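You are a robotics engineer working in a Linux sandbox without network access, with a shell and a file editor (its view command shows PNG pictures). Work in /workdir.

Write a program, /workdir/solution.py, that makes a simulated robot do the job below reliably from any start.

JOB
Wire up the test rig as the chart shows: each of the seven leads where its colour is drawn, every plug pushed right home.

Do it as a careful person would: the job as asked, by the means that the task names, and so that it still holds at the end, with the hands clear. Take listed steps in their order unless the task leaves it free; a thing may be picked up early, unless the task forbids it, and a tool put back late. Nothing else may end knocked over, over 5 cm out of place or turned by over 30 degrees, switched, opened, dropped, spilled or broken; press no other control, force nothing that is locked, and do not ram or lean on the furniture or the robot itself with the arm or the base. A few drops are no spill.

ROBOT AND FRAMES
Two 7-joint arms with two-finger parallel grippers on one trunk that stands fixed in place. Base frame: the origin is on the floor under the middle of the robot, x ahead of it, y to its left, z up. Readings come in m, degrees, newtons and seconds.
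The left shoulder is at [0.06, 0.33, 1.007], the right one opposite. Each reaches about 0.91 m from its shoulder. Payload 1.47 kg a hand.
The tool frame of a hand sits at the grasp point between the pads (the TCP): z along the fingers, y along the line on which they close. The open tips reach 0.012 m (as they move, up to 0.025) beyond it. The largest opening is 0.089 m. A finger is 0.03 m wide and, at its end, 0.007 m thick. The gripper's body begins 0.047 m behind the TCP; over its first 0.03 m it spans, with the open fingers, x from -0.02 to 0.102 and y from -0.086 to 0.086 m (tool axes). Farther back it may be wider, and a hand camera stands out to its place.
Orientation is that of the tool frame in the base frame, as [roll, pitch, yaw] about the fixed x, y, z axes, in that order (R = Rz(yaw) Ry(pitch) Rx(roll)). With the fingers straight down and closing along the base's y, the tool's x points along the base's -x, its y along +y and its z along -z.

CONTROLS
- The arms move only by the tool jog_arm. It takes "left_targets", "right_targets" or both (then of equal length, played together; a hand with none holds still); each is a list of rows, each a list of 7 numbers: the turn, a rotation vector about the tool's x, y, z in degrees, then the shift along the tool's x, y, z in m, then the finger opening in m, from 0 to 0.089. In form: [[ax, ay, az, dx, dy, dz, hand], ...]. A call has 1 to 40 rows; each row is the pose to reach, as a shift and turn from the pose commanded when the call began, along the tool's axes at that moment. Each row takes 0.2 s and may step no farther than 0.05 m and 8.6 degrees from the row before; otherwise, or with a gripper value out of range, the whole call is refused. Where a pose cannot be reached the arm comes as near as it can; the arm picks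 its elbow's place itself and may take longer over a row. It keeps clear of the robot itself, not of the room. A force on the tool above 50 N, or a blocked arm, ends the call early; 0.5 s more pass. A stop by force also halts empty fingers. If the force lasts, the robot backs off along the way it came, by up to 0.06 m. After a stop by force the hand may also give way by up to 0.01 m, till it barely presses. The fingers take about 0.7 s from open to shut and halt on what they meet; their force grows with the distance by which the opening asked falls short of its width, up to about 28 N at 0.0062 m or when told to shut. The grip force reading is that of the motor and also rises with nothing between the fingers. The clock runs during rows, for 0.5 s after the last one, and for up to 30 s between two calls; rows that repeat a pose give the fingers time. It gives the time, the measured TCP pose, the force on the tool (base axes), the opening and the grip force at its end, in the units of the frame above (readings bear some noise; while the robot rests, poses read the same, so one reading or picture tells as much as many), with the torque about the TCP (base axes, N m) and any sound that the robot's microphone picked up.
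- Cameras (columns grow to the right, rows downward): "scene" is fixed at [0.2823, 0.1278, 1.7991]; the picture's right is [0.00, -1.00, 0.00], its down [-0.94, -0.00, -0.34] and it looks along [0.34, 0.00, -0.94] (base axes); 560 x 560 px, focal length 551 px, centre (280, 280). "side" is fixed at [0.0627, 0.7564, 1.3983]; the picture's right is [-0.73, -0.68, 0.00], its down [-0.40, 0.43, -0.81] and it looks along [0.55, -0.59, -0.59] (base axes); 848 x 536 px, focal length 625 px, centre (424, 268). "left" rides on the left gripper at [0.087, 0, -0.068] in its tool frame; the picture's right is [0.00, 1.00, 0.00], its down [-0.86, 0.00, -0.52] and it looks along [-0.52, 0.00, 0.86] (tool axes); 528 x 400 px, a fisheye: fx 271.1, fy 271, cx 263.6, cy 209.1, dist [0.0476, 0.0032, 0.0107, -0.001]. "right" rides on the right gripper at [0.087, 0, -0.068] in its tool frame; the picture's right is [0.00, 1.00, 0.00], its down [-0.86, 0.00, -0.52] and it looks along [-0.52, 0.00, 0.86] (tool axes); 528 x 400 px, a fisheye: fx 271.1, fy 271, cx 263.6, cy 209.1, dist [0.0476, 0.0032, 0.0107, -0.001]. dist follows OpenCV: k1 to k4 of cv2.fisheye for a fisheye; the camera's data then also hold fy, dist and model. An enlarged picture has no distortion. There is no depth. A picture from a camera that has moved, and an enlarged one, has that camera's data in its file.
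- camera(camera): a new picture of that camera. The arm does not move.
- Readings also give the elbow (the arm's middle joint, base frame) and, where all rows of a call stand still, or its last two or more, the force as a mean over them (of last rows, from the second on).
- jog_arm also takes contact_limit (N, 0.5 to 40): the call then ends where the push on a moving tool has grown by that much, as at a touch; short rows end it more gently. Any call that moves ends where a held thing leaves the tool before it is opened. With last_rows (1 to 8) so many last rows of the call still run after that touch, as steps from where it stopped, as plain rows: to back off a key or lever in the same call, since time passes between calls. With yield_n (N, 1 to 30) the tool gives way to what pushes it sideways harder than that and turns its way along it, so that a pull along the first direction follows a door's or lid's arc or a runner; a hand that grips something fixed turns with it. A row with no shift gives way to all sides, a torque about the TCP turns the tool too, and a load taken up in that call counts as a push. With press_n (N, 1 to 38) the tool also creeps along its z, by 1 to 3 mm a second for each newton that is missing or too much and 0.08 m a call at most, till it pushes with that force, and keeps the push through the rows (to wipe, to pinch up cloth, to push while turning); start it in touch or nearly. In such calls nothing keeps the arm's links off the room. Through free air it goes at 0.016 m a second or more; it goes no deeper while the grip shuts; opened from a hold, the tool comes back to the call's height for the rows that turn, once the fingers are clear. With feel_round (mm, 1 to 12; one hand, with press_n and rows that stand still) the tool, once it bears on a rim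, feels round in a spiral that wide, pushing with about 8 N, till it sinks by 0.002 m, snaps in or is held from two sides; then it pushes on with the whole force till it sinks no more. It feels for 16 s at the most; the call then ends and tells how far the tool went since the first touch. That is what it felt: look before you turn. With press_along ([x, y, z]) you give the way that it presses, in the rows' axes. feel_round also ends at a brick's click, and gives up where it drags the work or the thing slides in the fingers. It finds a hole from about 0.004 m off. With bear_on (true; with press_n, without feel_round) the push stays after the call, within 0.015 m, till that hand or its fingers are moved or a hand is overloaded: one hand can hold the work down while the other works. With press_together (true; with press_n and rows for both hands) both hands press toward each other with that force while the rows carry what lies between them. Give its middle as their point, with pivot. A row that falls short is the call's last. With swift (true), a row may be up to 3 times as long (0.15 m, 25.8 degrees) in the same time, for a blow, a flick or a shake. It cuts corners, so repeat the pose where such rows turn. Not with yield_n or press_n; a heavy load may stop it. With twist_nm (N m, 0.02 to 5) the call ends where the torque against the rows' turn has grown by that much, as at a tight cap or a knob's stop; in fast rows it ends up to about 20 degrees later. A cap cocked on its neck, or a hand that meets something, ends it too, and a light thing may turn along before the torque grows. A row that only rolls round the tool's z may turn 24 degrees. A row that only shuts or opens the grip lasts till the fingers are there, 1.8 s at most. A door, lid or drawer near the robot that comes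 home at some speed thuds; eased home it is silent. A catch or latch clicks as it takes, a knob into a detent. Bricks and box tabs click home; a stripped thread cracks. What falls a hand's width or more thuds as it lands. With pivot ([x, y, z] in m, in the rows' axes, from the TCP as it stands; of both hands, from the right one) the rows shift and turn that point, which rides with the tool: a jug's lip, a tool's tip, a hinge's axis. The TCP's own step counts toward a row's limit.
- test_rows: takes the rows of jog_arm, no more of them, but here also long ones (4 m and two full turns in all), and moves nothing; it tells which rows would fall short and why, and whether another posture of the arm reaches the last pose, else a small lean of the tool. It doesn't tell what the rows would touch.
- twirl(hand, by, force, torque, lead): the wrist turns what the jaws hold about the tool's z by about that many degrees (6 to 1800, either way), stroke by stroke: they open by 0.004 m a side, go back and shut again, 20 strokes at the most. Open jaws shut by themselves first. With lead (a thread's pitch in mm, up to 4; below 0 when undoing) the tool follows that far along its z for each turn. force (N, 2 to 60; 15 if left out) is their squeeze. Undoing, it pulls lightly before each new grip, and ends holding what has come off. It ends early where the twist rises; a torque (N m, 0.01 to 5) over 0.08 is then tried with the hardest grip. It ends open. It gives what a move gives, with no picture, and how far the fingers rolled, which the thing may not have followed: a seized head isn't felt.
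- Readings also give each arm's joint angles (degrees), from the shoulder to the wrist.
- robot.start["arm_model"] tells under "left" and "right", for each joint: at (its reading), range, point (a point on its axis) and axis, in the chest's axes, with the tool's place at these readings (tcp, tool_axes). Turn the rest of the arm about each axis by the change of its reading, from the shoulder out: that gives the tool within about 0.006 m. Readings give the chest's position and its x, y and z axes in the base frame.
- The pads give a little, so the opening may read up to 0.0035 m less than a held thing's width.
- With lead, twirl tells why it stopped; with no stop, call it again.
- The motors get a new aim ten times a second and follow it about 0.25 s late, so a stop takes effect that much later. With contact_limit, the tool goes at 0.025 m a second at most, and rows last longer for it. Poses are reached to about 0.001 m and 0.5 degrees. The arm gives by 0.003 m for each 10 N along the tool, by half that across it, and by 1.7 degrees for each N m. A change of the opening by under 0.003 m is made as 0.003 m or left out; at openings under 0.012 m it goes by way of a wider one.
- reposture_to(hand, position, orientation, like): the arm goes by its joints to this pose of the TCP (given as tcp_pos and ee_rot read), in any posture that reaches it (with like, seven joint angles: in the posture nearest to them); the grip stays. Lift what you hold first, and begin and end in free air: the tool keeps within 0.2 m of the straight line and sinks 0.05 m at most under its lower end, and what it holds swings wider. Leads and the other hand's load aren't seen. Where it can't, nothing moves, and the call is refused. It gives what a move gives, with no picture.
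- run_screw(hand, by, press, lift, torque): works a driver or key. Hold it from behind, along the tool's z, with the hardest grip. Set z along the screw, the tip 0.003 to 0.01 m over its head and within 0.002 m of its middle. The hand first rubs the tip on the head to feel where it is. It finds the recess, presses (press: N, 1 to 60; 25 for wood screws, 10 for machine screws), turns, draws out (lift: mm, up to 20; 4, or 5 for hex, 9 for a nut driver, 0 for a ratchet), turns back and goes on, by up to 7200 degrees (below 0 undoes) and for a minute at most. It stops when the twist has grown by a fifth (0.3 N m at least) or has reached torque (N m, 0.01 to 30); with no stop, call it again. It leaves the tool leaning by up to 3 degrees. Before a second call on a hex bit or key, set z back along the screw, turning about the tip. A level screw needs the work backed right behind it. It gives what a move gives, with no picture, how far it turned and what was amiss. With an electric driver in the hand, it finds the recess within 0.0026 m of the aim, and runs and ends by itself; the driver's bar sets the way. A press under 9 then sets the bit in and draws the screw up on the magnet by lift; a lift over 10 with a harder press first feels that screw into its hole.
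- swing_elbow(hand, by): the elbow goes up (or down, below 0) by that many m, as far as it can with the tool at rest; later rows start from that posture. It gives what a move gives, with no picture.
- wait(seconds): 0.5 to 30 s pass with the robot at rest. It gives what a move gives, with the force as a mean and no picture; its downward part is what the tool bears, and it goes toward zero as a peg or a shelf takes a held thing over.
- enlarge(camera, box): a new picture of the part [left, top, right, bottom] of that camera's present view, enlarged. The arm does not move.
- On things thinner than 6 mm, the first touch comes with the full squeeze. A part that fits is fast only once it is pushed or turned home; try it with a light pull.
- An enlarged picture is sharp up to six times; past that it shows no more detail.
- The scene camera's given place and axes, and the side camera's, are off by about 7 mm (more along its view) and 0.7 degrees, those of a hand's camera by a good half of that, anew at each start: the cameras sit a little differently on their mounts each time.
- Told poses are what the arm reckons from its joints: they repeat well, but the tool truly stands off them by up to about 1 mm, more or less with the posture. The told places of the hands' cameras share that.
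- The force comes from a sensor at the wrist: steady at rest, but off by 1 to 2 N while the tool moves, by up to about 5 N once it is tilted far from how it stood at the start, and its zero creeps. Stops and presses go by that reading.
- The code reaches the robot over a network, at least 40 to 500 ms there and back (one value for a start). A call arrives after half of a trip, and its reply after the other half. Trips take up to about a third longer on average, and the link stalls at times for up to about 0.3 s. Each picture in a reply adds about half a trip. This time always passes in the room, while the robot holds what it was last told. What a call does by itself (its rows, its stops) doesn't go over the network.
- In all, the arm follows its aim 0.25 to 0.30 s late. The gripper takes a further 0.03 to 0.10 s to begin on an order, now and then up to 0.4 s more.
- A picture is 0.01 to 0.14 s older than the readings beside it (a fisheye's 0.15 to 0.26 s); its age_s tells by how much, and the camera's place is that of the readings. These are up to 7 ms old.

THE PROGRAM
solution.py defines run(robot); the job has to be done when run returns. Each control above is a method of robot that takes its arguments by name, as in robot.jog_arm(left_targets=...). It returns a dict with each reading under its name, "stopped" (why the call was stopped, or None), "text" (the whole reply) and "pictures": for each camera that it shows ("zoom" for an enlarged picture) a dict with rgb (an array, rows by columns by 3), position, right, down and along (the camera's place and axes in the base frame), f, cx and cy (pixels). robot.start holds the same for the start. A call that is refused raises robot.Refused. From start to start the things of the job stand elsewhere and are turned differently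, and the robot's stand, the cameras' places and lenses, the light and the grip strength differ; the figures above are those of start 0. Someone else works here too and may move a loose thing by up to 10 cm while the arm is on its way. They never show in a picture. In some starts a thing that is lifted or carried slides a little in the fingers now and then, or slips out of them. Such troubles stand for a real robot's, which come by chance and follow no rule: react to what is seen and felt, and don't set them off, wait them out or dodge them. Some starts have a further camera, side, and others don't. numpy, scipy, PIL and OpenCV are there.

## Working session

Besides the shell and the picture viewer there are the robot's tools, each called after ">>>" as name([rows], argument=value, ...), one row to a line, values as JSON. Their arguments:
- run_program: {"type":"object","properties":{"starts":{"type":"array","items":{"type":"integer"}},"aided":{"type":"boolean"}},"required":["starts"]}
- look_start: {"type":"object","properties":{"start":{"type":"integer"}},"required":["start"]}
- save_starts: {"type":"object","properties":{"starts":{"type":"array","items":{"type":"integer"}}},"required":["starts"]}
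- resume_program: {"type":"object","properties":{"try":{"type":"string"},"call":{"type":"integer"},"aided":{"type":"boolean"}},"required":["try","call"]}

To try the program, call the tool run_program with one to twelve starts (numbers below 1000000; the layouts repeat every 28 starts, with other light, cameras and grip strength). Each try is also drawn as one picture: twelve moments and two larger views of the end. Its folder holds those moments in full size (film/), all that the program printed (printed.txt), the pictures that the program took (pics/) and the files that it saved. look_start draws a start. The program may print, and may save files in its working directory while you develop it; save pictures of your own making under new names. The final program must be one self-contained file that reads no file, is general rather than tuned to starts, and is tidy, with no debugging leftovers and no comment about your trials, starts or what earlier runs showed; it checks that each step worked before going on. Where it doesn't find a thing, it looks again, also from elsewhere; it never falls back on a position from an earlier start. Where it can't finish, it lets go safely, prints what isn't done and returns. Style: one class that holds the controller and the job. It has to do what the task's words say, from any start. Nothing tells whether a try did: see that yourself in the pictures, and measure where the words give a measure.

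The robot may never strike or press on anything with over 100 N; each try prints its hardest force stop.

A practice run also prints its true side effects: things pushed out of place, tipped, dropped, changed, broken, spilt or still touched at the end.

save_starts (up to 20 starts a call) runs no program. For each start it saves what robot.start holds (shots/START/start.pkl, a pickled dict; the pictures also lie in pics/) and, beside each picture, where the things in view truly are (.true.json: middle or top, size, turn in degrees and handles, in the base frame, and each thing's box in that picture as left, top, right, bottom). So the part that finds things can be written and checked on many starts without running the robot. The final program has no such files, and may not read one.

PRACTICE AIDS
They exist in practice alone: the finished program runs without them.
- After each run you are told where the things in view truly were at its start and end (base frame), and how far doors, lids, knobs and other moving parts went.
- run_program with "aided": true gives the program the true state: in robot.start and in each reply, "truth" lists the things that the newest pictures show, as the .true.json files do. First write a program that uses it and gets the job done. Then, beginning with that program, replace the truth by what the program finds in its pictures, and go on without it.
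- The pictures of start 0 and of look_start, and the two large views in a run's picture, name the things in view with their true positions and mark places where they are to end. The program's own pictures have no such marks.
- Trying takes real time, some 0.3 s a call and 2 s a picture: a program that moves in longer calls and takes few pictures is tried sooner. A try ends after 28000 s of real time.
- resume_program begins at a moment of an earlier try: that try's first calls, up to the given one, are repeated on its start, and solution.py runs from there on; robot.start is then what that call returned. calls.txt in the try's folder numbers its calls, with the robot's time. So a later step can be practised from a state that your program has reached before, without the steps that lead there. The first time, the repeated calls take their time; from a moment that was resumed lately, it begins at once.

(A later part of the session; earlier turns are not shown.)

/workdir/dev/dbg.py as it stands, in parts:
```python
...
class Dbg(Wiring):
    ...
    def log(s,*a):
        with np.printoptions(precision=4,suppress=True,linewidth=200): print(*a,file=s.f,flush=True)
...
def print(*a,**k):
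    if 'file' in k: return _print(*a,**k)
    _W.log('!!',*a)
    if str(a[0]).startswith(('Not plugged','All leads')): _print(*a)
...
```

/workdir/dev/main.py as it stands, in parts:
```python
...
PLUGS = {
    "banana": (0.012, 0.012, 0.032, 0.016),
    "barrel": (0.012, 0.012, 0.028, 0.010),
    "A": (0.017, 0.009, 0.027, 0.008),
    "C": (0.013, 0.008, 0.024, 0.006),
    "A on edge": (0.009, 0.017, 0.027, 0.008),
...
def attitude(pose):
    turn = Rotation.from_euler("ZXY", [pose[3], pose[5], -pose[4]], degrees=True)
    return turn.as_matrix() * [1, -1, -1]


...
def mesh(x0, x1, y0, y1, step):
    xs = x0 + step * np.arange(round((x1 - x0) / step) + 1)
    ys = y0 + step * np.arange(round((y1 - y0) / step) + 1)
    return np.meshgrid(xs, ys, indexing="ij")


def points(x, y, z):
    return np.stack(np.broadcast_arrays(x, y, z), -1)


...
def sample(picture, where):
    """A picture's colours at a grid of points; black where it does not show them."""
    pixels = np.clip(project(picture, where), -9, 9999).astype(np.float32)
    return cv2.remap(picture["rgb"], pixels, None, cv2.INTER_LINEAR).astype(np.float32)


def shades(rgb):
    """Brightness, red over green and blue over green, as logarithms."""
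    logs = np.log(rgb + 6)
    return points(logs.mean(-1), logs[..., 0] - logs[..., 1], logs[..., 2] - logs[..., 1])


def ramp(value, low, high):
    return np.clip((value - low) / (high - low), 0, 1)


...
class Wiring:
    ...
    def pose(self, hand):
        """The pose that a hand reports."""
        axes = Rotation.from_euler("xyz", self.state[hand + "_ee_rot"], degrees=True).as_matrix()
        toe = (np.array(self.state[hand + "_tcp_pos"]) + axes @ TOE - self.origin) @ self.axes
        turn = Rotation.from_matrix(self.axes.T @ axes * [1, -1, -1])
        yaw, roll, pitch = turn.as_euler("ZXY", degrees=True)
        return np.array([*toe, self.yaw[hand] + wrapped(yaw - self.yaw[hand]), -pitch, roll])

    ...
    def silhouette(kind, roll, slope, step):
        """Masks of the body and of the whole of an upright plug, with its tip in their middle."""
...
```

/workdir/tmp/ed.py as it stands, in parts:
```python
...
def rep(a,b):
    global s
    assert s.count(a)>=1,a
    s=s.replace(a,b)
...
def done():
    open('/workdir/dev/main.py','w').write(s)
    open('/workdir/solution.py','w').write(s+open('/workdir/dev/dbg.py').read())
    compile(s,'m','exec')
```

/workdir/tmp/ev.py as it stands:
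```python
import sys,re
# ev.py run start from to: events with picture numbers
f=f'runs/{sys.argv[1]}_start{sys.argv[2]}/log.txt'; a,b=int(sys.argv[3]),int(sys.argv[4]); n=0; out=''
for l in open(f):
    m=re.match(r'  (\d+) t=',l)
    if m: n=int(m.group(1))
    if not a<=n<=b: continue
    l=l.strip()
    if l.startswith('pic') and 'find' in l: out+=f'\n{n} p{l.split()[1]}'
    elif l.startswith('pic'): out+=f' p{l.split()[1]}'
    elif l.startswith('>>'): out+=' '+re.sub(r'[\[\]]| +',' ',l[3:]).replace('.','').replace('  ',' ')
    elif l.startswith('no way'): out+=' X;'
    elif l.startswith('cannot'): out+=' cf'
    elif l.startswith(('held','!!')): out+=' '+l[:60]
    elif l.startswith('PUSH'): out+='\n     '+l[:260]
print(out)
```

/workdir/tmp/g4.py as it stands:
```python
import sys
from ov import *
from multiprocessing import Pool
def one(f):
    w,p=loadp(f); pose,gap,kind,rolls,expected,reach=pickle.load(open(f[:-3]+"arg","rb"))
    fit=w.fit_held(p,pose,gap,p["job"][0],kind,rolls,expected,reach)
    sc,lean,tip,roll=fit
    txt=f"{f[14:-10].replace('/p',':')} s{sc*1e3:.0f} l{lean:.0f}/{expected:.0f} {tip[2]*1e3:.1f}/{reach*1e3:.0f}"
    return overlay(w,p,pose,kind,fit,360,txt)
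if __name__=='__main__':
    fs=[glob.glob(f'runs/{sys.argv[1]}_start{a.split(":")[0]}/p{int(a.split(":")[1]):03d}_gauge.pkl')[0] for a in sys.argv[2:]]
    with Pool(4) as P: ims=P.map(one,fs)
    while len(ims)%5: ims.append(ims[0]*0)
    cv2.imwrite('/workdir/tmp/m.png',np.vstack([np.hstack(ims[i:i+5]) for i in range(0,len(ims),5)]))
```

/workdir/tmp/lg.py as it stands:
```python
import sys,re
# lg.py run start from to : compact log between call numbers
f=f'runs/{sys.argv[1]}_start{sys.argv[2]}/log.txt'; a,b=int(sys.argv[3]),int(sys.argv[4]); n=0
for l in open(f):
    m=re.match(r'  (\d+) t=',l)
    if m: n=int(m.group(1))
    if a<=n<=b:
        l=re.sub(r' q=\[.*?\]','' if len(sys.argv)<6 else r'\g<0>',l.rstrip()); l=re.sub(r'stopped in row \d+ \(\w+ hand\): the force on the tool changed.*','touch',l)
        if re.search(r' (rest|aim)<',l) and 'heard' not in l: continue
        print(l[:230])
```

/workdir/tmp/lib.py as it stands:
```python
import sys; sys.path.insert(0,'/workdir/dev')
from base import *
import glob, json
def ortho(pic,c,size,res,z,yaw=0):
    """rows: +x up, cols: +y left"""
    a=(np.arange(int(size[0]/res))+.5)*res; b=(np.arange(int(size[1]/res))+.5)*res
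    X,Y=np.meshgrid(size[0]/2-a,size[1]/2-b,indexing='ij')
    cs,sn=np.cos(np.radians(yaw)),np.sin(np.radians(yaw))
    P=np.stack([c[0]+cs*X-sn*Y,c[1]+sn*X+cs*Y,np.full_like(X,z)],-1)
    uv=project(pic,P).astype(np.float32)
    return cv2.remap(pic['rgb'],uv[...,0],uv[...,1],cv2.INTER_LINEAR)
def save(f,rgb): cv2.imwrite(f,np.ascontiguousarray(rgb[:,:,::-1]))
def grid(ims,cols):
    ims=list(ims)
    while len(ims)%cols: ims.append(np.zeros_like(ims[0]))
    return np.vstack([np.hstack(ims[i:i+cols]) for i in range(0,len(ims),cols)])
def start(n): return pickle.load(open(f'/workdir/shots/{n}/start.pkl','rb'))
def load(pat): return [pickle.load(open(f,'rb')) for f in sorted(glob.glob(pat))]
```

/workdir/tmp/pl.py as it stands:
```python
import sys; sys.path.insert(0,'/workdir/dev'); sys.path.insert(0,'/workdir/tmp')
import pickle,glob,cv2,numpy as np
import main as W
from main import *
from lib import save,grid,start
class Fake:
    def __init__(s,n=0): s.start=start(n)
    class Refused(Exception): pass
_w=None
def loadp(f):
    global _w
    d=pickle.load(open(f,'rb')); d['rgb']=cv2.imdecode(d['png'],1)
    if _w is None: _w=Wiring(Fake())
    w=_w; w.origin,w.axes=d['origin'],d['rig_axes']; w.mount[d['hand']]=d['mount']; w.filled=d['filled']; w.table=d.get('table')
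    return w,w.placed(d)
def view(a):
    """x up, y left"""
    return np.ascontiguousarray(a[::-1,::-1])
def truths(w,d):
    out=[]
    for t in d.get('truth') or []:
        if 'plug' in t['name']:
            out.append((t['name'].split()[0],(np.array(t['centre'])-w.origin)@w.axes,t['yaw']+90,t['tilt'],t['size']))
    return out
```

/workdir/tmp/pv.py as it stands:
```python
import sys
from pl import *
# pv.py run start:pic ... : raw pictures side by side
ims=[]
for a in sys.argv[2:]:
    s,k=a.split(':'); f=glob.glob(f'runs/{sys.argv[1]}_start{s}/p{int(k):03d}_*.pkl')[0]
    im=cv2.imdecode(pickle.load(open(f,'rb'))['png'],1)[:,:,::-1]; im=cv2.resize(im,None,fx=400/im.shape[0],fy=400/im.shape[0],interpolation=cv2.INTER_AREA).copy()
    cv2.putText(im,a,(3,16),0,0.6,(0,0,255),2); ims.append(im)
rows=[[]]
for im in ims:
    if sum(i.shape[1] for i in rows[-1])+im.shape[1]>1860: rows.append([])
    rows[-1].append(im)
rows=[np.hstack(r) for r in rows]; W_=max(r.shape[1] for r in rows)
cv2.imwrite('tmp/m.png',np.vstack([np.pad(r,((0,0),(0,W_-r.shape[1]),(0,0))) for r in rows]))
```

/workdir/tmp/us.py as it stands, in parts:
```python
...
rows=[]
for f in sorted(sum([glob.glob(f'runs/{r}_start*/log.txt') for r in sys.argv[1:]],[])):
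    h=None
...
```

View /workdir/tmp/m.png

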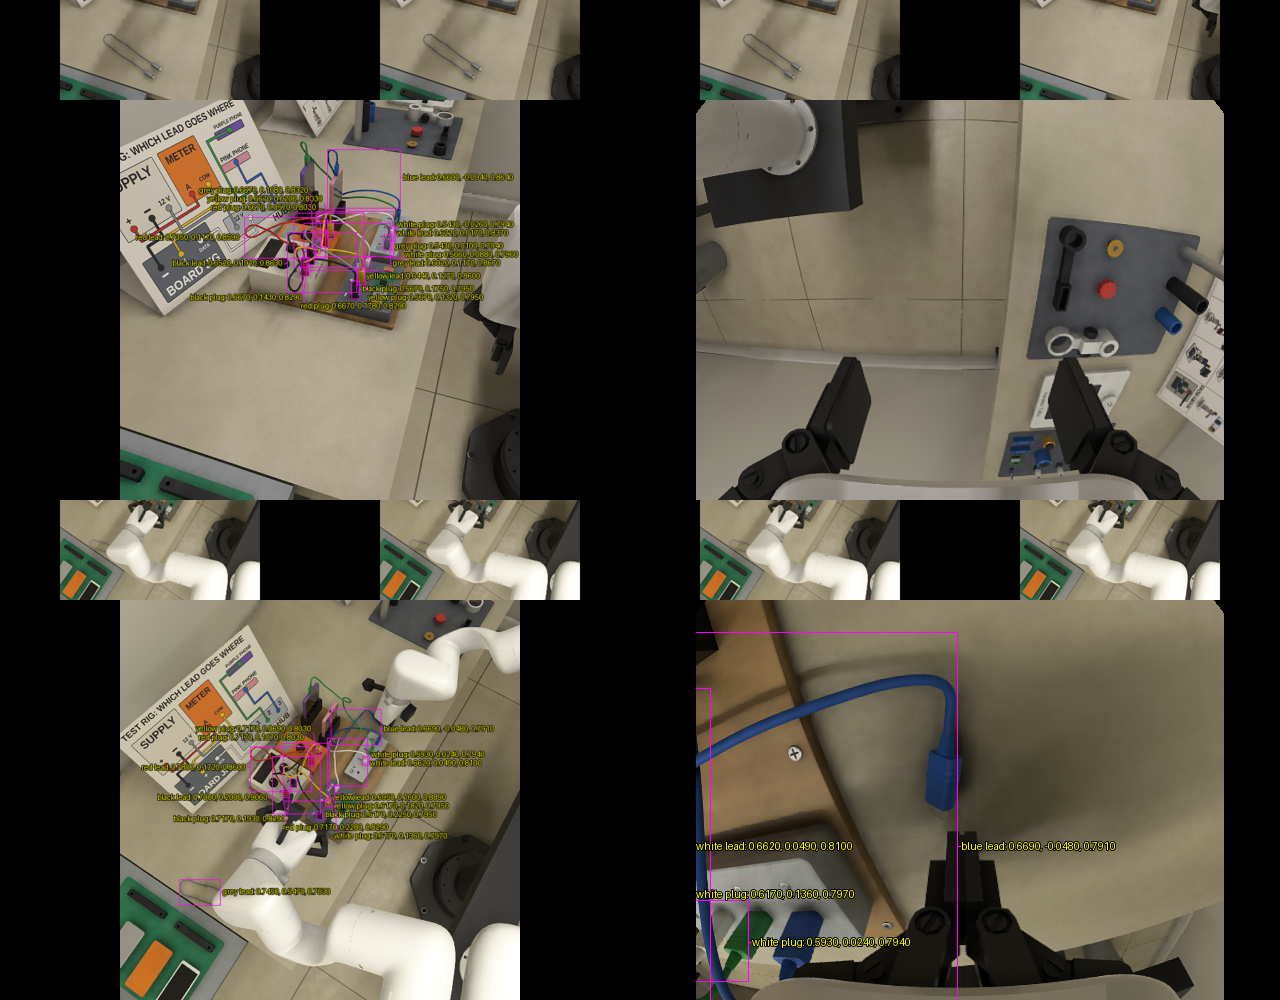

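```bash
cd /workdir; python tmp/lg.py 046 50 376 381 | cut -c1-190; python tmp/lg.py 046 50 463 467 | cut -c1-190; python tmp/lg.py 046 34 406 414 | cut -c1-170;  python tmp/lg.py 046 34 420 428 | cut -c1-170; python tmp/lg.py 046 55 476 484 | cut -c1-170; python tmp/pv.py 046 50:60 34:42 34:52 34:64 55:51 30:70 38:45
```

```text
  376 t=652 fingers<regrip l [112.3 6.1 103.5 | -15 60.1 -0] F=[-1.1, -1.2, 1.3] gap=12.7
  377 t=654 lay_anew<lay_anew l [112.7 7.9 132.3 | -15 60.0 0] F=[0.1, 0.2, -0.9] gap=12.5 heard: pop
  378 t=669 lay_anew<lay_anew l [22.4 7.8 477.6 | -1 60.1 -0] F=[0.8, 0.1, -4.2] gap=12.0 touch
  379 t=672 gauge<deliver l [-10.9 100.1 213.9 | -12 55.2 0] F=[-0.1, 0.2, -0.6] gap=12.0
  pic 52 gauge
  held 25 lean 58/60 tip -13.0 -46.0 roll 0 true tilt 3 vs 3 err [ 0.  -0.   1.6]
  381 t=677 approach<push_in l [112.6 10.2 146.8 | 0 57.8 -0] F=[-0.3, -0.3, -0.1] gap=12.0
  463 t=828 lay_anew<lay_anew l [112.7 8.6 132.3 | -15 59.8 0] F=[-0.3, 0.1, -0.9] gap=12.0 heard: pop
  464 t=830 lay_anew<lay_anew l [109.9 3.6 160.3 | -15 59.5 0] F=[-0.1, -2.9, -3.6] gap=2.9 touch
  465 t=833 gauge<deliver l [-9.7 101.2 215.3 | -12 55.1 0] F=[0.0, 0.2, -1.3] gap=2.3 heard: pop
  466 t=838 deliver<lay_anew l [-23.1 195.2 40.7 | -30 -29.9 0] F=[0.4, -0.7, -0.6] gap=2.3
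  467 t=839 deliver<lay_anew l [-37.9 202.8 25.9 | -30 -29.4 -0] F=[3.1, -2.9, 1.1] gap=2.3
  406 t=652 nudge<_m l [62.8 97.6 39.6 | 26 15.0 0] F=[-0.1, 0.1, -0.4] gap=0.0
  407 t=654 touch_down<nudge l [62.6 96.7 25.3 | 26 15.0 0] F=[0.2, 0.6, 0.1] gap=0.0 touch
  408 t=660 nudge<_m l [64.3 132.0 24.2 | 26 15.0 0] F=[-0.1, 0.2, -0.1] gap=0.0
  409 t=661 nudge<_m l [64.2 132.5 73.6 | 26 15.0 0] F=[-0.2, 0.1, -0.5] gap=0.0
  412 t=668 reposture<rest l [-286.5 238.5 299.7 | -90 0.0 -0] F=[0.5, -0.1, -0.2] gap=0.0
  pic 41 find_plugs
  detect (36,85,0 300 ban 0.71)
  420 t=681 nudge<_m l [61.7 101.7 39.3 | 30 15.2 -0] F=[0.1, 0.1, -0.4] gap=0.0
  421 t=684 touch_down<nudge l [62.1 100.6 24.7 | 30 14.9 -0] F=[0.2, 1.4, 1.0] gap=0.0 touch
  422 t=690 nudge<_m l [26.3 100.7 22.9 | 30 14.9 -0] F=[0.5, 0.5, -0.1] gap=0.0
  423 t=691 nudge<_m l [26.4 100.4 72.9 | 30 14.9 -0] F=[0.1, 0.5, -0.6] gap=0.0
  426 t=698 reposture<rest l [-286.2 239.0 299.9 | -90 0.1 0] F=[-0.2, 0.2, -0.1] gap=0.0
  pic 43 find_plugs
  detect (36,83,0 120 ban 0.71)
  476 t=796 nudge<_m r [30.0 -262.9 34.5 | 20 2.3 0] F=[-4.2, -1.6, 6.3] gap=0.0
  477 t=797 nudge<_m r [25.6 -265.1 26.2 | 20 -0.2 -0] F=[-5.8, -2.4, 4.2] gap=0.0
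!! blue to hub 3: the right hand did not arrive (out of reach)
  478 t=799 fingers<let_go r [25.4 -267.6 26.3 | 20 -0.3 -0] F=[-1.8, -3.3, 2.5] gap=19.7
  479 t=800 let_go<fill r [26.9 -264.3 74.5 | 20 -1.9 -0] F=[-0.2, -0.1, 0.5] gap=19.9
  482 t=806 reposture<rest r [-286.5 -651.9 299.8 | 90 0.0 0] F=[0.0, -0.1, 0.1] gap=19.9
  pic 52 find_plugs
  detect (-7,-347,0 20 C 1.05) (13,-268,0 30 A 0.95) (182,-297,0 190 Ce 0.54) (137,-304,0 10 Ce 0.50) (65,-241,10 210 Ce 0.48)
```

View /workdir/tmp/m.png

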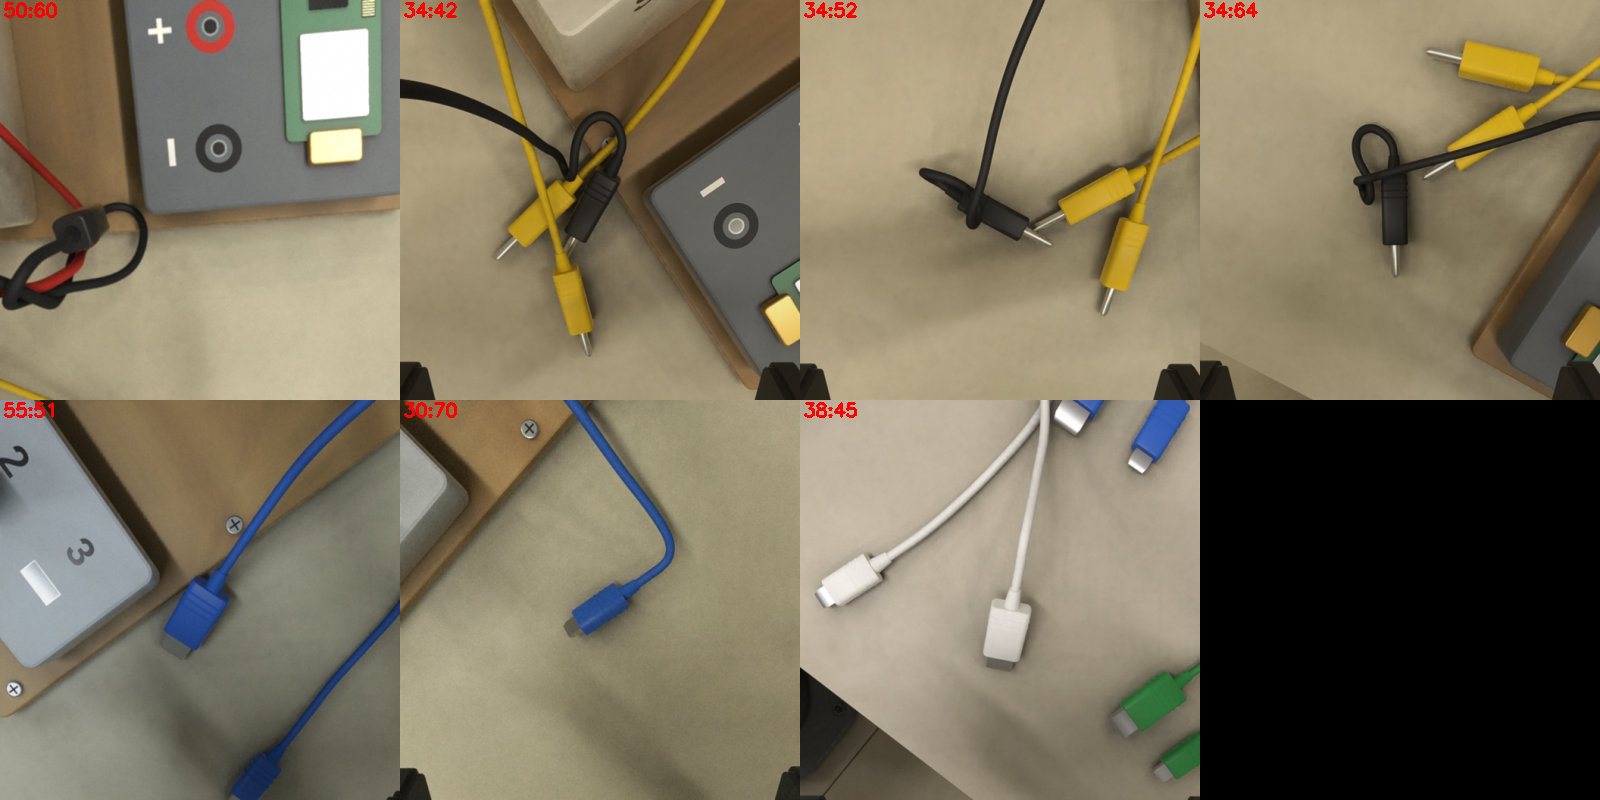

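```bash
cd /workdir; python tmp/ev.py 046 34 0 130 | cut -c1-130 | grep -v PUSH;  python tmp/ev.py 046 50 0 107 | cut -c1-130| grep -v PUSH; python tmp/ev.py 046 42 200 461 | cut -c1-130| grep -v PUSH; ls runs/046_start34/p0[01]*
```

```text
 p1 p2 p3 p4 p5 p6 p7 cf cf p8 p9
44 p10 p11 take banana -88 110 0 336 p12 held 41 lean 72/68 tip -3.2 -45.3 roll 0 true tilt 17 vs 17 
87 p13 p14 take banana -45 140 0 344 p15 held 43 lean 60/60 tip -5.2 -52.7 roll 0 true tilt 5 vs 5 er
130 p16
 p1 p2 p3 p4 p5 p6 p7 p8 p9 p10 p11
47 p12 p13 take banana -50 174 0 4 p14 held 39 lean 60/60 tip -6.2 -42.5 roll 0 true tilt 6 vs 5 er
77 p15 p16 take banana -57 211 0 332 p17 held 40 lean 60/60 tip -6.0 -43.0 roll 0 true tilt 5 vs 5 er
107 p18
 p28 held 31 lean 60/60 tip -6.2 -44.7 roll 0 true tilt 5 vs 5 er
225 p29 p30 take banana  -6 254 0 316 p31 held 38 lean 60/60 tip -5.7 -43.7 roll 0 true tilt 6 vs 5 er
262 p32 p33 p34 take A  14 -338 0 0 X; shift A  14 -338 0 0
282 p35 p36 take A  -55 -395 0 20 X; shift A  -55 -395 0 20
299 p37 p38 take A  -57 -406 0 28 X; nudge A  -57 -406 0 28
313 p39 p40 take A  -79 -403 0 28 p41 held 23 lean 66/68 tip -4.7 -38.8 roll 0 true tilt 10 vs 11 
342 p42 p43 shift C on edge  -20 -406 0 40
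359 p44 p45 take C  -62 -389 0 48 p46 held 20 lean 68/68 tip -3.5 -34.3 roll 0 true tilt 12 vs 13 
388 p47 p48 take A -102 -450 0 28 X; shift A -102 -450 0 28
405 p49 p50 take A  -90 -404 0 24 p51 held 26 lean 68/68 tip -3.7 -38.1 roll 0
434 p52 p53 take C  -81 -447 0 60 p54 held 23 lean 60/60 tip -3.7 -28.2 roll 0
461 p55
runs/046_start34/p001_survey.pkl
runs/046_start34/p002_survey.pkl
runs/046_start34/p003_survey.pkl
runs/046_start34/p004_survey.pkl
runs/046_start34/p005_survey.pkl
runs/046_start34/p006_survey.pkl
runs/046_start34/p007_survey.pkl
runs/046_start34/p008_survey.pkl
runs/046_start34/p009_survey.pkl
runs/046_start34/p010_find_plugs.pkl
runs/046_start34/p011_look_closely.pkl
runs/046_start34/p012_gauge.arg
runs/046_start34/p012_gauge.pkl
runs/046_start34/p013_find_plugs.pkl
runs/046_start34/p014_look_closely.pkl
runs/046_start34/p015_gauge.arg
runs/046_start34/p015_gauge.pkl
runs/046_start34/p016_find_plugs.pkl
runs/046_start34/p017_look_closely.pkl
runs/046_start34/p018_find_plugs.pkl
runs/046_start34/p019_look_closely.pkl
```

```bash
cd /workdir; python tmp/pv.py 046 34:10 34:13 34:16 50:12 50:15 50:18 42:42 42:47 42:52
```

```text
(no output)
```

View /workdir/tmp/m.png

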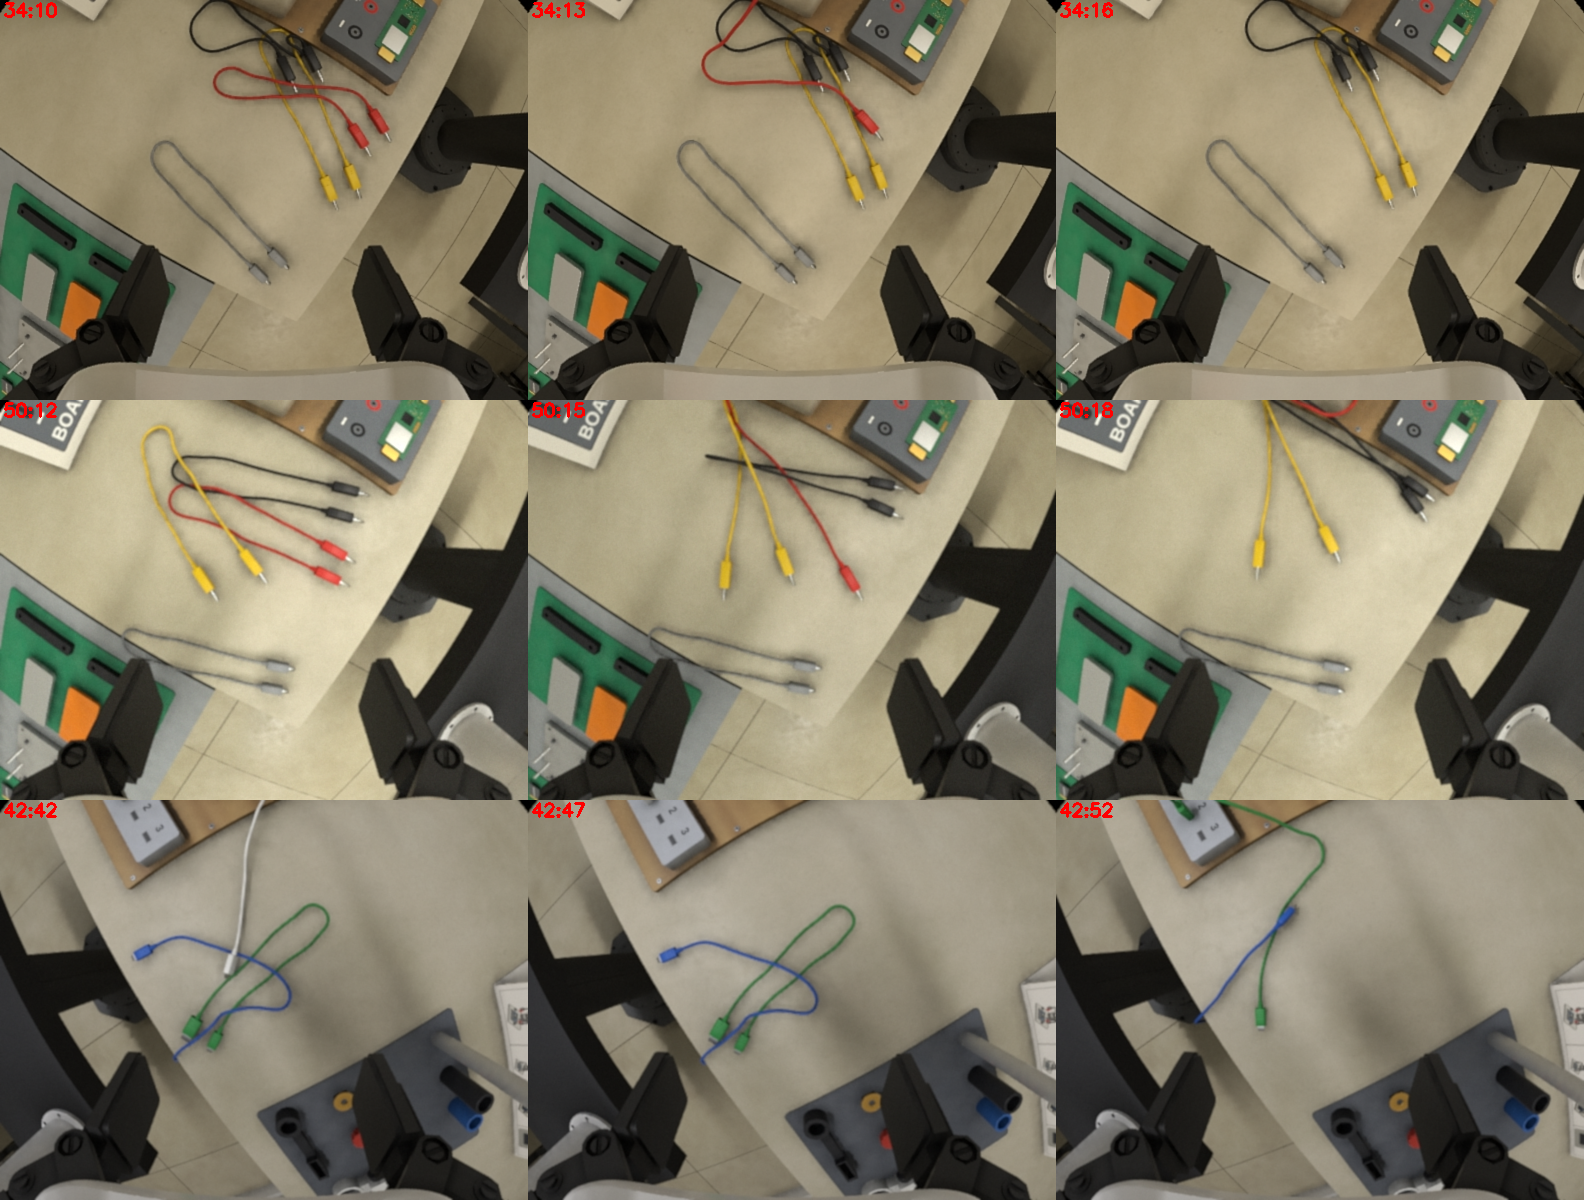

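```bash
cd /workdir; cat tmp/g1.py; cat tmp/ed.py; head -9 tmp/pl.py; cat tmp/ov.py; nproc
```

```text
import sys,time
from ov import *
from multiprocessing import Pool
def one(f):
    w,p=loadp(f); pose,gap,kind,rolls,expected,reach=pickle.load(open(f[:-3]+"arg","rb"))
    t=time.time(); fit=w.fit_held(p,pose,gap,p["job"][0],kind,rolls,expected,reach); t=time.time()-t
    tr=[x for x in truths(w,p) if np.linalg.norm(x[1]-pose[:3])<0.04]
    sc,lean,tip,roll=fit; axes=attitude(pose)@attitude([0,0,0,0,lean,0]).T
    c=pose[:3]+axes@(tip+[0,0,(PLUGS[kind][2]+PLUGS[kind][3])/2])
    txt=f"{f[9:-10].replace('start','')} {p['job'][0][:3]} {kind[0]} s{sc*1e3:.0f} l{lean:.0f}/{expected:.0f} tip {tip[0]*1e3:.1f} {tip[2]*1e3:.1f} r{roll:.0f}"
    bad=False; e=None
    if tr:
        e=(c-tr[0][1])*1e3; txt+=f" | tilt {tr[0][3]} err {e[0]:.1f} {e[1]:.1f} {e[2]:.1f}"; dl=abs(abs(lean-pose[4])-tr[0][3]); bad=dl>5 or max(abs(e[[0,2]]))>3; e=[*e,dl]
    odd=not tr and (lean-expected>8 or lean-expected<-12)
    return txt+(' BAD' if bad else ' ODD' if odd else ''),overlay(w,p,pose,kind,fit,300,txt[:34]),bad or odd,t,e,(f,lean,tip)
if __name__=='__main__':
    fs=sorted(sum((glob.glob(a) for a in sys.argv[1:]),[]))
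    with Pool(2) as P: R=P.map(one,fs)
    for r in R:
        if r[2]: print(r[0])
    print('bad',sum(r[2] for r in R),'of',len(R),'time',np.mean([r[3] for r in R]))
    E=np.array([r[4] for r in R if r[4] is not None]); print(np.round(np.percentile(E,[2,10,50,90,98],axis=0).T,1))
    pickle.dump([r[5] for r in R],open('/workdir/tmp/g1_last.pkl','wb'))
    ims=[r[1] for r in R if r[2]][:20]
    if ims:
        while len(ims)%5: ims.append(ims[0]*0)
        cv2.imwrite('/workdir/tmp/m.png',np.vstack([np.hstack(ims[i:i+5]) for i in range(0,len(ims),5)]))
s=open('/workdir/dev/main.py').read()
def rep(a,b):
    global s
    assert s.count(a)>=1,a
    s=s.replace(a,b)
def between(a,b,new):
    global s
    i=s.index(a); j=s.index(b,i); s=s[:i]+new+s[j:]
def done():
    open('/workdir/dev/main.py','w').write(s)
    open('/workdir/solution.py','w').write(s+open('/workdir/dev/dbg.py').read())
    compile(s,'m','exec')
import sys; sys.path.insert(0,'/workdir/dev'); sys.path.insert(0,'/workdir/tmp')
import pickle,glob,cv2,numpy as np
import main as W
from main import *
from lib import save,grid,start
class Fake:
    def __init__(s,n=0): s.start=start(n)
    class Refused(Exception): pass
_w=None
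from pl import *
def overlay(w,p,pose,kind,fit,size=400,txt=''):
    score,lean,tip,roll=fit
    axes=attitude(pose)@attitude([0,0,0,0,lean,0]).T
    width,th,L,tl=PLUGS[kind]
    turn=Rotation.from_euler('z',roll,degrees=True)
    k=size/p['rgb'].shape[0]
    im=cv2.resize(p['rgb'],None,fx=k,fy=k,interpolation=cv2.INTER_AREA)[:,:,::-1].copy()
    for (a,b,z0,z1) in ((th,width,tl,tl+L),(TIPS[kind][1],TIPS[kind][0],0,tl)):
        P=turn.apply(list(product((-a/2,a/2),(-b/2,b/2),(z0,z1))))+tip
        px=project(p,pose[:3]+P@axes.T)*k
        for q in px: cv2.circle(im,(int(round(q[0])),int(round(q[1]))),1,(255,0,255),-1)
        h=cv2.convexHull(np.rint(px).astype(np.int32)); ov=im.copy(); cv2.polylines(ov,[h],True,(255,0,255),1); im=cv2.addWeighted(im,0.5,ov,0.5,0)
    cv2.putText(im,txt,(3,14),0,0.45,(0,255,0),1)
    return im
2
```

```bash
cd /workdir; time python tmp/g1.py 'runs/046_*/*gauge.pkl' | cut -c1-130; cp tmp/g1_last.pkl tmp/g1_v8.pkl
```

```text
34/p033 bla b s25 l70/68 tip -4.0 -39.3 r0 | tilt 5 err 1.2 -1.6 9.5 BAD
34/p034 bla b s15 l70/60 tip -13.7 -42.0 r45 | tilt 45 err -25.7 2.9 2.2 BAD
35/p073 blu C s13 l44/60 tip -12.0 -22.5 r0 ODD
38/p035 whi A s9 l78/75 tip -0.5 -41.5 r0 | tilt 15 err 6.9 1.0 -7.4 BAD
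38/p036 whi A s11 l78/75 tip 1.5 -41.2 r0 | tilt 15 err 8.3 1.3 -7.5 BAD
38/p037 whi A s8 l78/75 tip 0.3 -40.2 r0 | tilt 15 err 7.8 0.7 -5.7 BAD
44/p047 whi A s19 l74/68 tip -3.5 -33.8 r0 | tilt 7 err 0.7 0.2 1.0 BAD
55/p068 blu C s14 l46/68 tip -12.5 -24.5 r0 ODD
bad 8 of 173 time 0.8628420237171857
[[-1.5 -0.8  0.1  1.2  4.9]
 [-2.  -0.9 -0.1  0.7  1.2]
 [-4.3 -0.4  0.9  1.8  2.1]
 [ 0.   0.1  0.9  2.1  9.2]]
real	1m16.793s
user	2m30.759s
sys	0m0.376s
```

View /workdir/tmp/m.png

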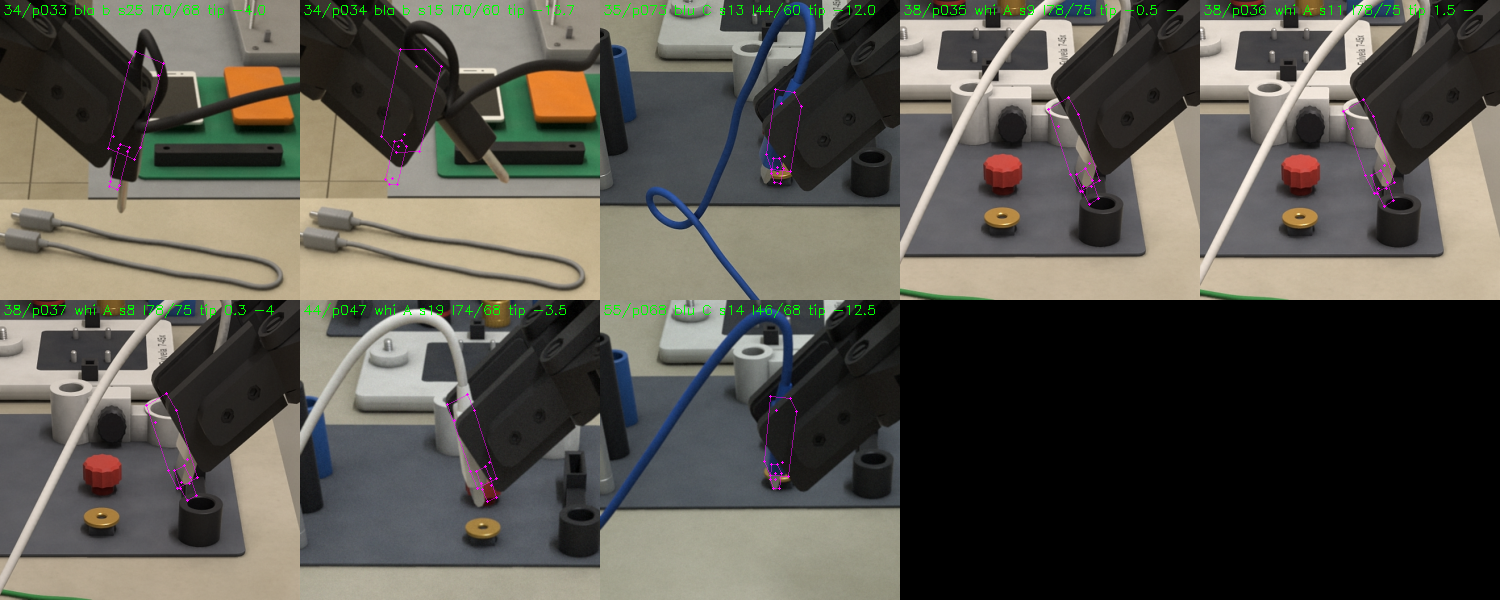

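```bash
cd /workdir; cat > tmp/g5.py <<'E'
from ov import *
R=pickle.load(open('tmp/g1_v8.pkl','rb')); S={}
for f,lean,tip in R:
    w,p=loadp(f); pose,gap,kind,rolls,expected,reach=pickle.load(open(f[:-3]+"arg","rb"))
    axes=attitude(pose)@attitude([0,0,0,0,lean,0]).T
    u,v=mesh(-0.0008,0.0008,0.0012,PLUGS[kind][3]-0.001,0.0004)
    P=pose[:3]+(points(u,0,v)+tip)@axes.T
    sh=shades(sample(p,P)).reshape(-1,3)-w.table[p['hand']]
    S.setdefault(kind,[]).append([np.percentile(sh[:,0],20),np.median(sh[:,0]),*np.median(sh[:,1:],axis=0)])
for k,v in S.items(): print(k,len(v)); print(np.round(np.percentile(v,[3,10,50,90,97],axis=0).T,2))
E
python tmp/g5.py
```

```text
banana 80
[[-0.89 -0.85 -0.66 -0.54 -0.52]
 [-0.69 -0.64 -0.52 -0.45 -0.4 ]
 [ 0.02  0.02  0.05  0.08  0.08]
 [-0.08 -0.07 -0.05 -0.03 -0.03]]
A 36
[[-1.41 -1.33 -1.16 -0.44 -0.4 ]
 [-1.26 -1.15 -0.55 -0.42 -0.39]
 [-0.69 -0.45 -0.    0.01  0.02]
 [-0.52 -0.38 -0.02  0.13  0.2 ]]
C 42
[[-1.71 -1.41 -1.22 -0.44 -0.4 ]
 [-1.5  -1.3  -1.08 -0.37 -0.31]
 [-0.71 -0.62 -0.3   0.01  0.08]
 [-0.52 -0.49  0.02  0.62  0.68]]
barrel 15
[[-1.01 -1.   -0.92 -0.83 -0.82]
 [-0.8  -0.71 -0.6  -0.53 -0.5 ]
 [-0.01 -0.    0.01  0.03  0.03]
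 [-0.04 -0.03 -0.01 -0.    0.01]]
```

```bash
cd /workdir; python - <<'E'
import sys; sys.path.insert(0,'tmp')
from ed import rep, between, done
rep('"""Masks of the body and of the whole of an upright plug, with its tip in their middle."""','"""Masks of an upright plug\'s body, its metal and the whole, with the tip in their middle."""')
rep("return masks[0], masks[-1]","return masks[0], masks[1] - masks[0], masks[2]")
rep("for lean in np.arange(38, min(expected + 15, 80), 2):","for lean in np.arange(28, min(expected + 15, 80), 2):")
rep("""            unlike = ((1 - like) * shown).astype(np.float32)
""","""            bare = ramp(np.linalg.norm(tint, axis=-1), 0.3, 0.15) * ramp(abs(light + 0.65), 0.6, 0.35)
            unlike = [((1 - part) * shown).astype(np.float32) for part in (like, bare)]
""")
rep("body, whole = self.silhouette(","body, metal, whole = self.silhouette(")
rep("""                score -= cv2.filter2D(unlike, -1, body * step / 0.006, borderType=cv2.BORDER_CONSTANT)
""","""                for wrong, mask in zip(unlike, (body / 0.006, metal / 0.003)):
                    score -= cv2.filter2D(wrong, -1, mask * step, borderType=cv2.BORDER_CONSTANT)
""")
rep("score[(u < -0.017) | (u > 0.002) | (abs(v + reach) > 0.009)] = -np.inf","score[(u < -0.02) | (u > 0.002) | (abs(v + reach) > 0.009)] = -np.inf")
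rep("0.00015 * abs(lean - expected),","0.00015 * min(abs(lean - expected), 14),")
done()
E
cat > tmp/g6.py <<'E'
import pickle,numpy as np,sys
A=pickle.load(open('tmp/g1_v8.pkl','rb')); B=pickle.load(open('tmp/g1_last.pkl','rb'))
out=[]
for (f,l,t),(g,m,s) in zip(A,B):
    if abs(l-m)>4 or np.linalg.norm(t-s)>0.0015: out.append(f.split('start')[1].replace('/p',':')[:6]); print(out[-1],l,np.round(t[::2]*1e3,1),'->',m,np.round(s[::2]*1e3,1))
open('tmp/g6.txt','w').write(' '.join(out))
E
python tmp/g1.py 'runs/046_*/*gauge.pkl' | cut -c1-130; python tmp/g6.py; python tmp/g4.py 046 $(cat tmp/g6.txt)
```

```text
34/p034 bla b s9 l74/60 tip -11.5 -40.2 r45 | tilt 45 err -23.9 2.6 4.4 BAD
35/p071 blu C s14 l34/60 tip -12.2 -21.2 r0 ODD
35/p072 blu C s14 l32/60 tip -12.2 -21.0 r0 ODD
35/p073 blu C s14 l32/60 tip -12.0 -20.7 r0 ODD
38/p035 whi A s6 l74/75 tip -3.5 -38.0 r0 | tilt 15 err 6.8 1.0 -3.8 BAD
38/p036 whi A s7 l78/75 tip -1.2 -36.2 r0 | tilt 15 err 7.8 1.3 -1.8 BAD
38/p037 whi A s6 l78/75 tip -1.0 -35.2 r0 | tilt 15 err 8.6 0.9 -0.6 BAD
55/p066 blu C s14 l40/68 tip -13.0 -22.2 r0 ODD
55/p067 blu C s14 l42/68 tip -12.5 -23.5 r0 ODD
55/p068 blu C s15 l46/68 tip -12.5 -24.5 r0 ODD
bad 10 of 173 time 1.6584712011965712
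[[-1.5 -0.8  0.1  1.3  4.9]
 [-2.  -0.9 -0.1  0.7  1.2]
 [-1.7 -0.6  0.9  1.7  2. ]
 [ 0.   0.   0.8  2.   6.3]]
34:033 70 [ -4.  -39.3] -> 60 [ -6.5 -48.3]
34:034 70 [-13.7 -42. ] -> 74 [-11.5 -40.2]
35:071 60 [ -6.  -25.2] -> 34 [-12.2 -21.2]
35:072 58 [-12. -28.] -> 32 [-12.2 -21. ]
35:073 44 [-12.  -22.5] -> 32 [-12.  -20.7]
38:035 78 [ -0.5 -41.5] -> 74 [ -3.5 -38. ]
38:036 78 [  1.5 -41.2] -> 78 [ -1.2 -36.2]
38:037 78 [  0.3 -40.2] -> 78 [ -1.  -35.2]
38:068 58 [ -7.  -30.5] -> 52 [ -7.2 -27.5]
44:047 74 [ -3.5 -33.8] -> 62 [ -5.2 -35.1]
44:054 74 [ -1.2 -36.6] -> 74 [ -1.  -38.8]
55:049 56 [ -6.5 -26.2] -> 60 [ -4.7 -28. ]
55:066 56 [-10. -25.] -> 40 [-13.  -22.2]
55:067 58 [ -8.7 -25.7] -> 42 [-12.5 -23.5]
```

View /workdir/tmp/m.png

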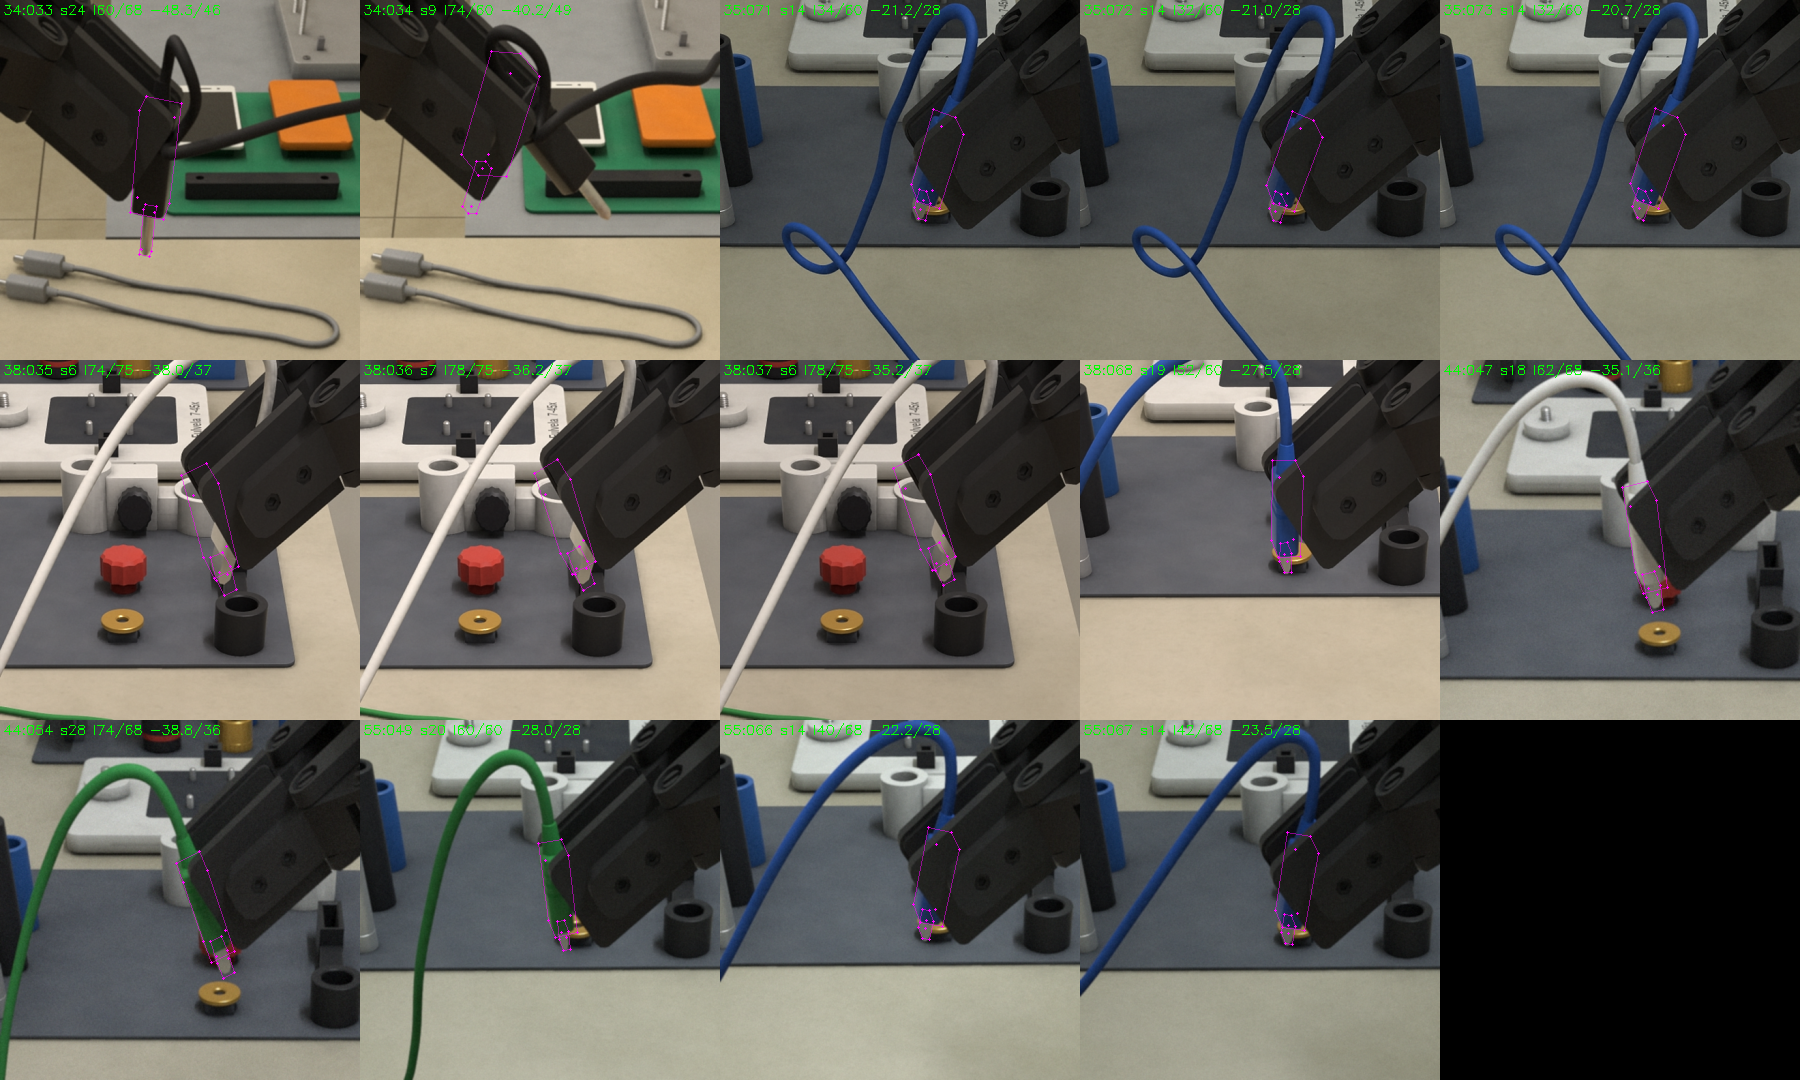

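```bash
cd /workdir; grep -H -B3 -A2 -E "limit at|passed its" runs/046_start*/log.txt | sed -E 's/runs\/046_start//; s/\/log.txt//; s/ q=\[[^]]*\]//' | cut -c1-200; python - <<'E'
import re,glob
for f in sorted(glob.glob('/workdir/runs/046_start*/log.txt')):
    for l in open(f):
        m=re.match(r'  (\d+) t=\d+ (\S+) (\w) \[(.*?)\] F=\[(.*?)\]',l)
        if m and max(abs(float(x)) for x in m.group(5).split(','))>8: print(f[-10:-8],m.group(1),m.group(2),m.group(4),m.group(5))
E
```

```text
43-  pic 40 look_closely
43-  detect (-11,-308,0 40 C 1.18) (44,-266,0 212 Ce 0.65) (14,-287,0 220 Ce 0.60)
43->> take C [ -11. -308.    0.] 40
43:  320 t=607 reach_for<take r [22.2 -292.1 62.3 | 41 -11.8 -3] F=[3.1, 1.1, 2.7] gap=22.8 stopped in row 11 (right hand): the force on the tool passed its limit at 52 N (the readings are from after 
43:!! white to jig DATA: the right hand did not arrive (stopped in row 11 (right hand): the force on the tool passed its limit at 52 N (the readings are from after the stop); the commanded pose is now
43-  321 t=608 fingers<let_go r [18.2 -294.6 60.7 | 40 -12.5 -2] F=[-0.1, -0.7, 1.7] gap=30.9
43-  322 t=610 let_go<fill r [18.5 -294.1 110.9 | 40 -12.8 -2] F=[0.7, 0.2, 0.8] gap=30.9
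--
50->> nudge banana [-77. 196.   0.] 320
50-  223 t=378 nudge<_m l [-65.6 186.5 31.4 | -40 0.2 0] F=[-0.3, 0.4, 0.1] gap=0.0
50-  224 t=381 touch_down<nudge l [-65.6 186.0 11.1 | -40 -0.2 -0] F=[-0.4, 0.3, 0.3] gap=0.0 stopped in row 12 (left hand): the force on the tool changed by as much as was asked; the commanded pose n
50:  225 t=383 nudge<_m l [-73.6 192.6 11.2 | -40 -0.2 -0] F=[-0.7, 0.2, 1.7] gap=0.0 stopped in row 9 (left hand): the force on the tool passed its limit at 50 N (the readings are from after the stop
50-  226 t=385 nudge<_m l [-73.4 192.0 61.6 | -40 -0.2 0] F=[-0.2, 0.0, 0.2] gap=0.0
50-  228 t=388 rest<work_on l [-187.4 438.7 299.4 | -90 0.2 0] F=[-0.4, 0.3, 0.4] gap=0.0
35 463 approach<push_in 125.8 -183.3 236.5 | 0 61.4 0 -0.3, 2.9, 13.8
35 464 approach<push_in 125.1 -183.8 236.3 | 0 61.7 1 -0.9, 5.8, 28.8
35 496 reach_for<take -106.9 -333.7 27.0 | 52 -21.1 -0 -6.1, -3.6, 11.3
50 325 sweep<push_in 99.1 5.8 128.0 | -15 60.1 0 -3.5, -1.7, 10.7
```

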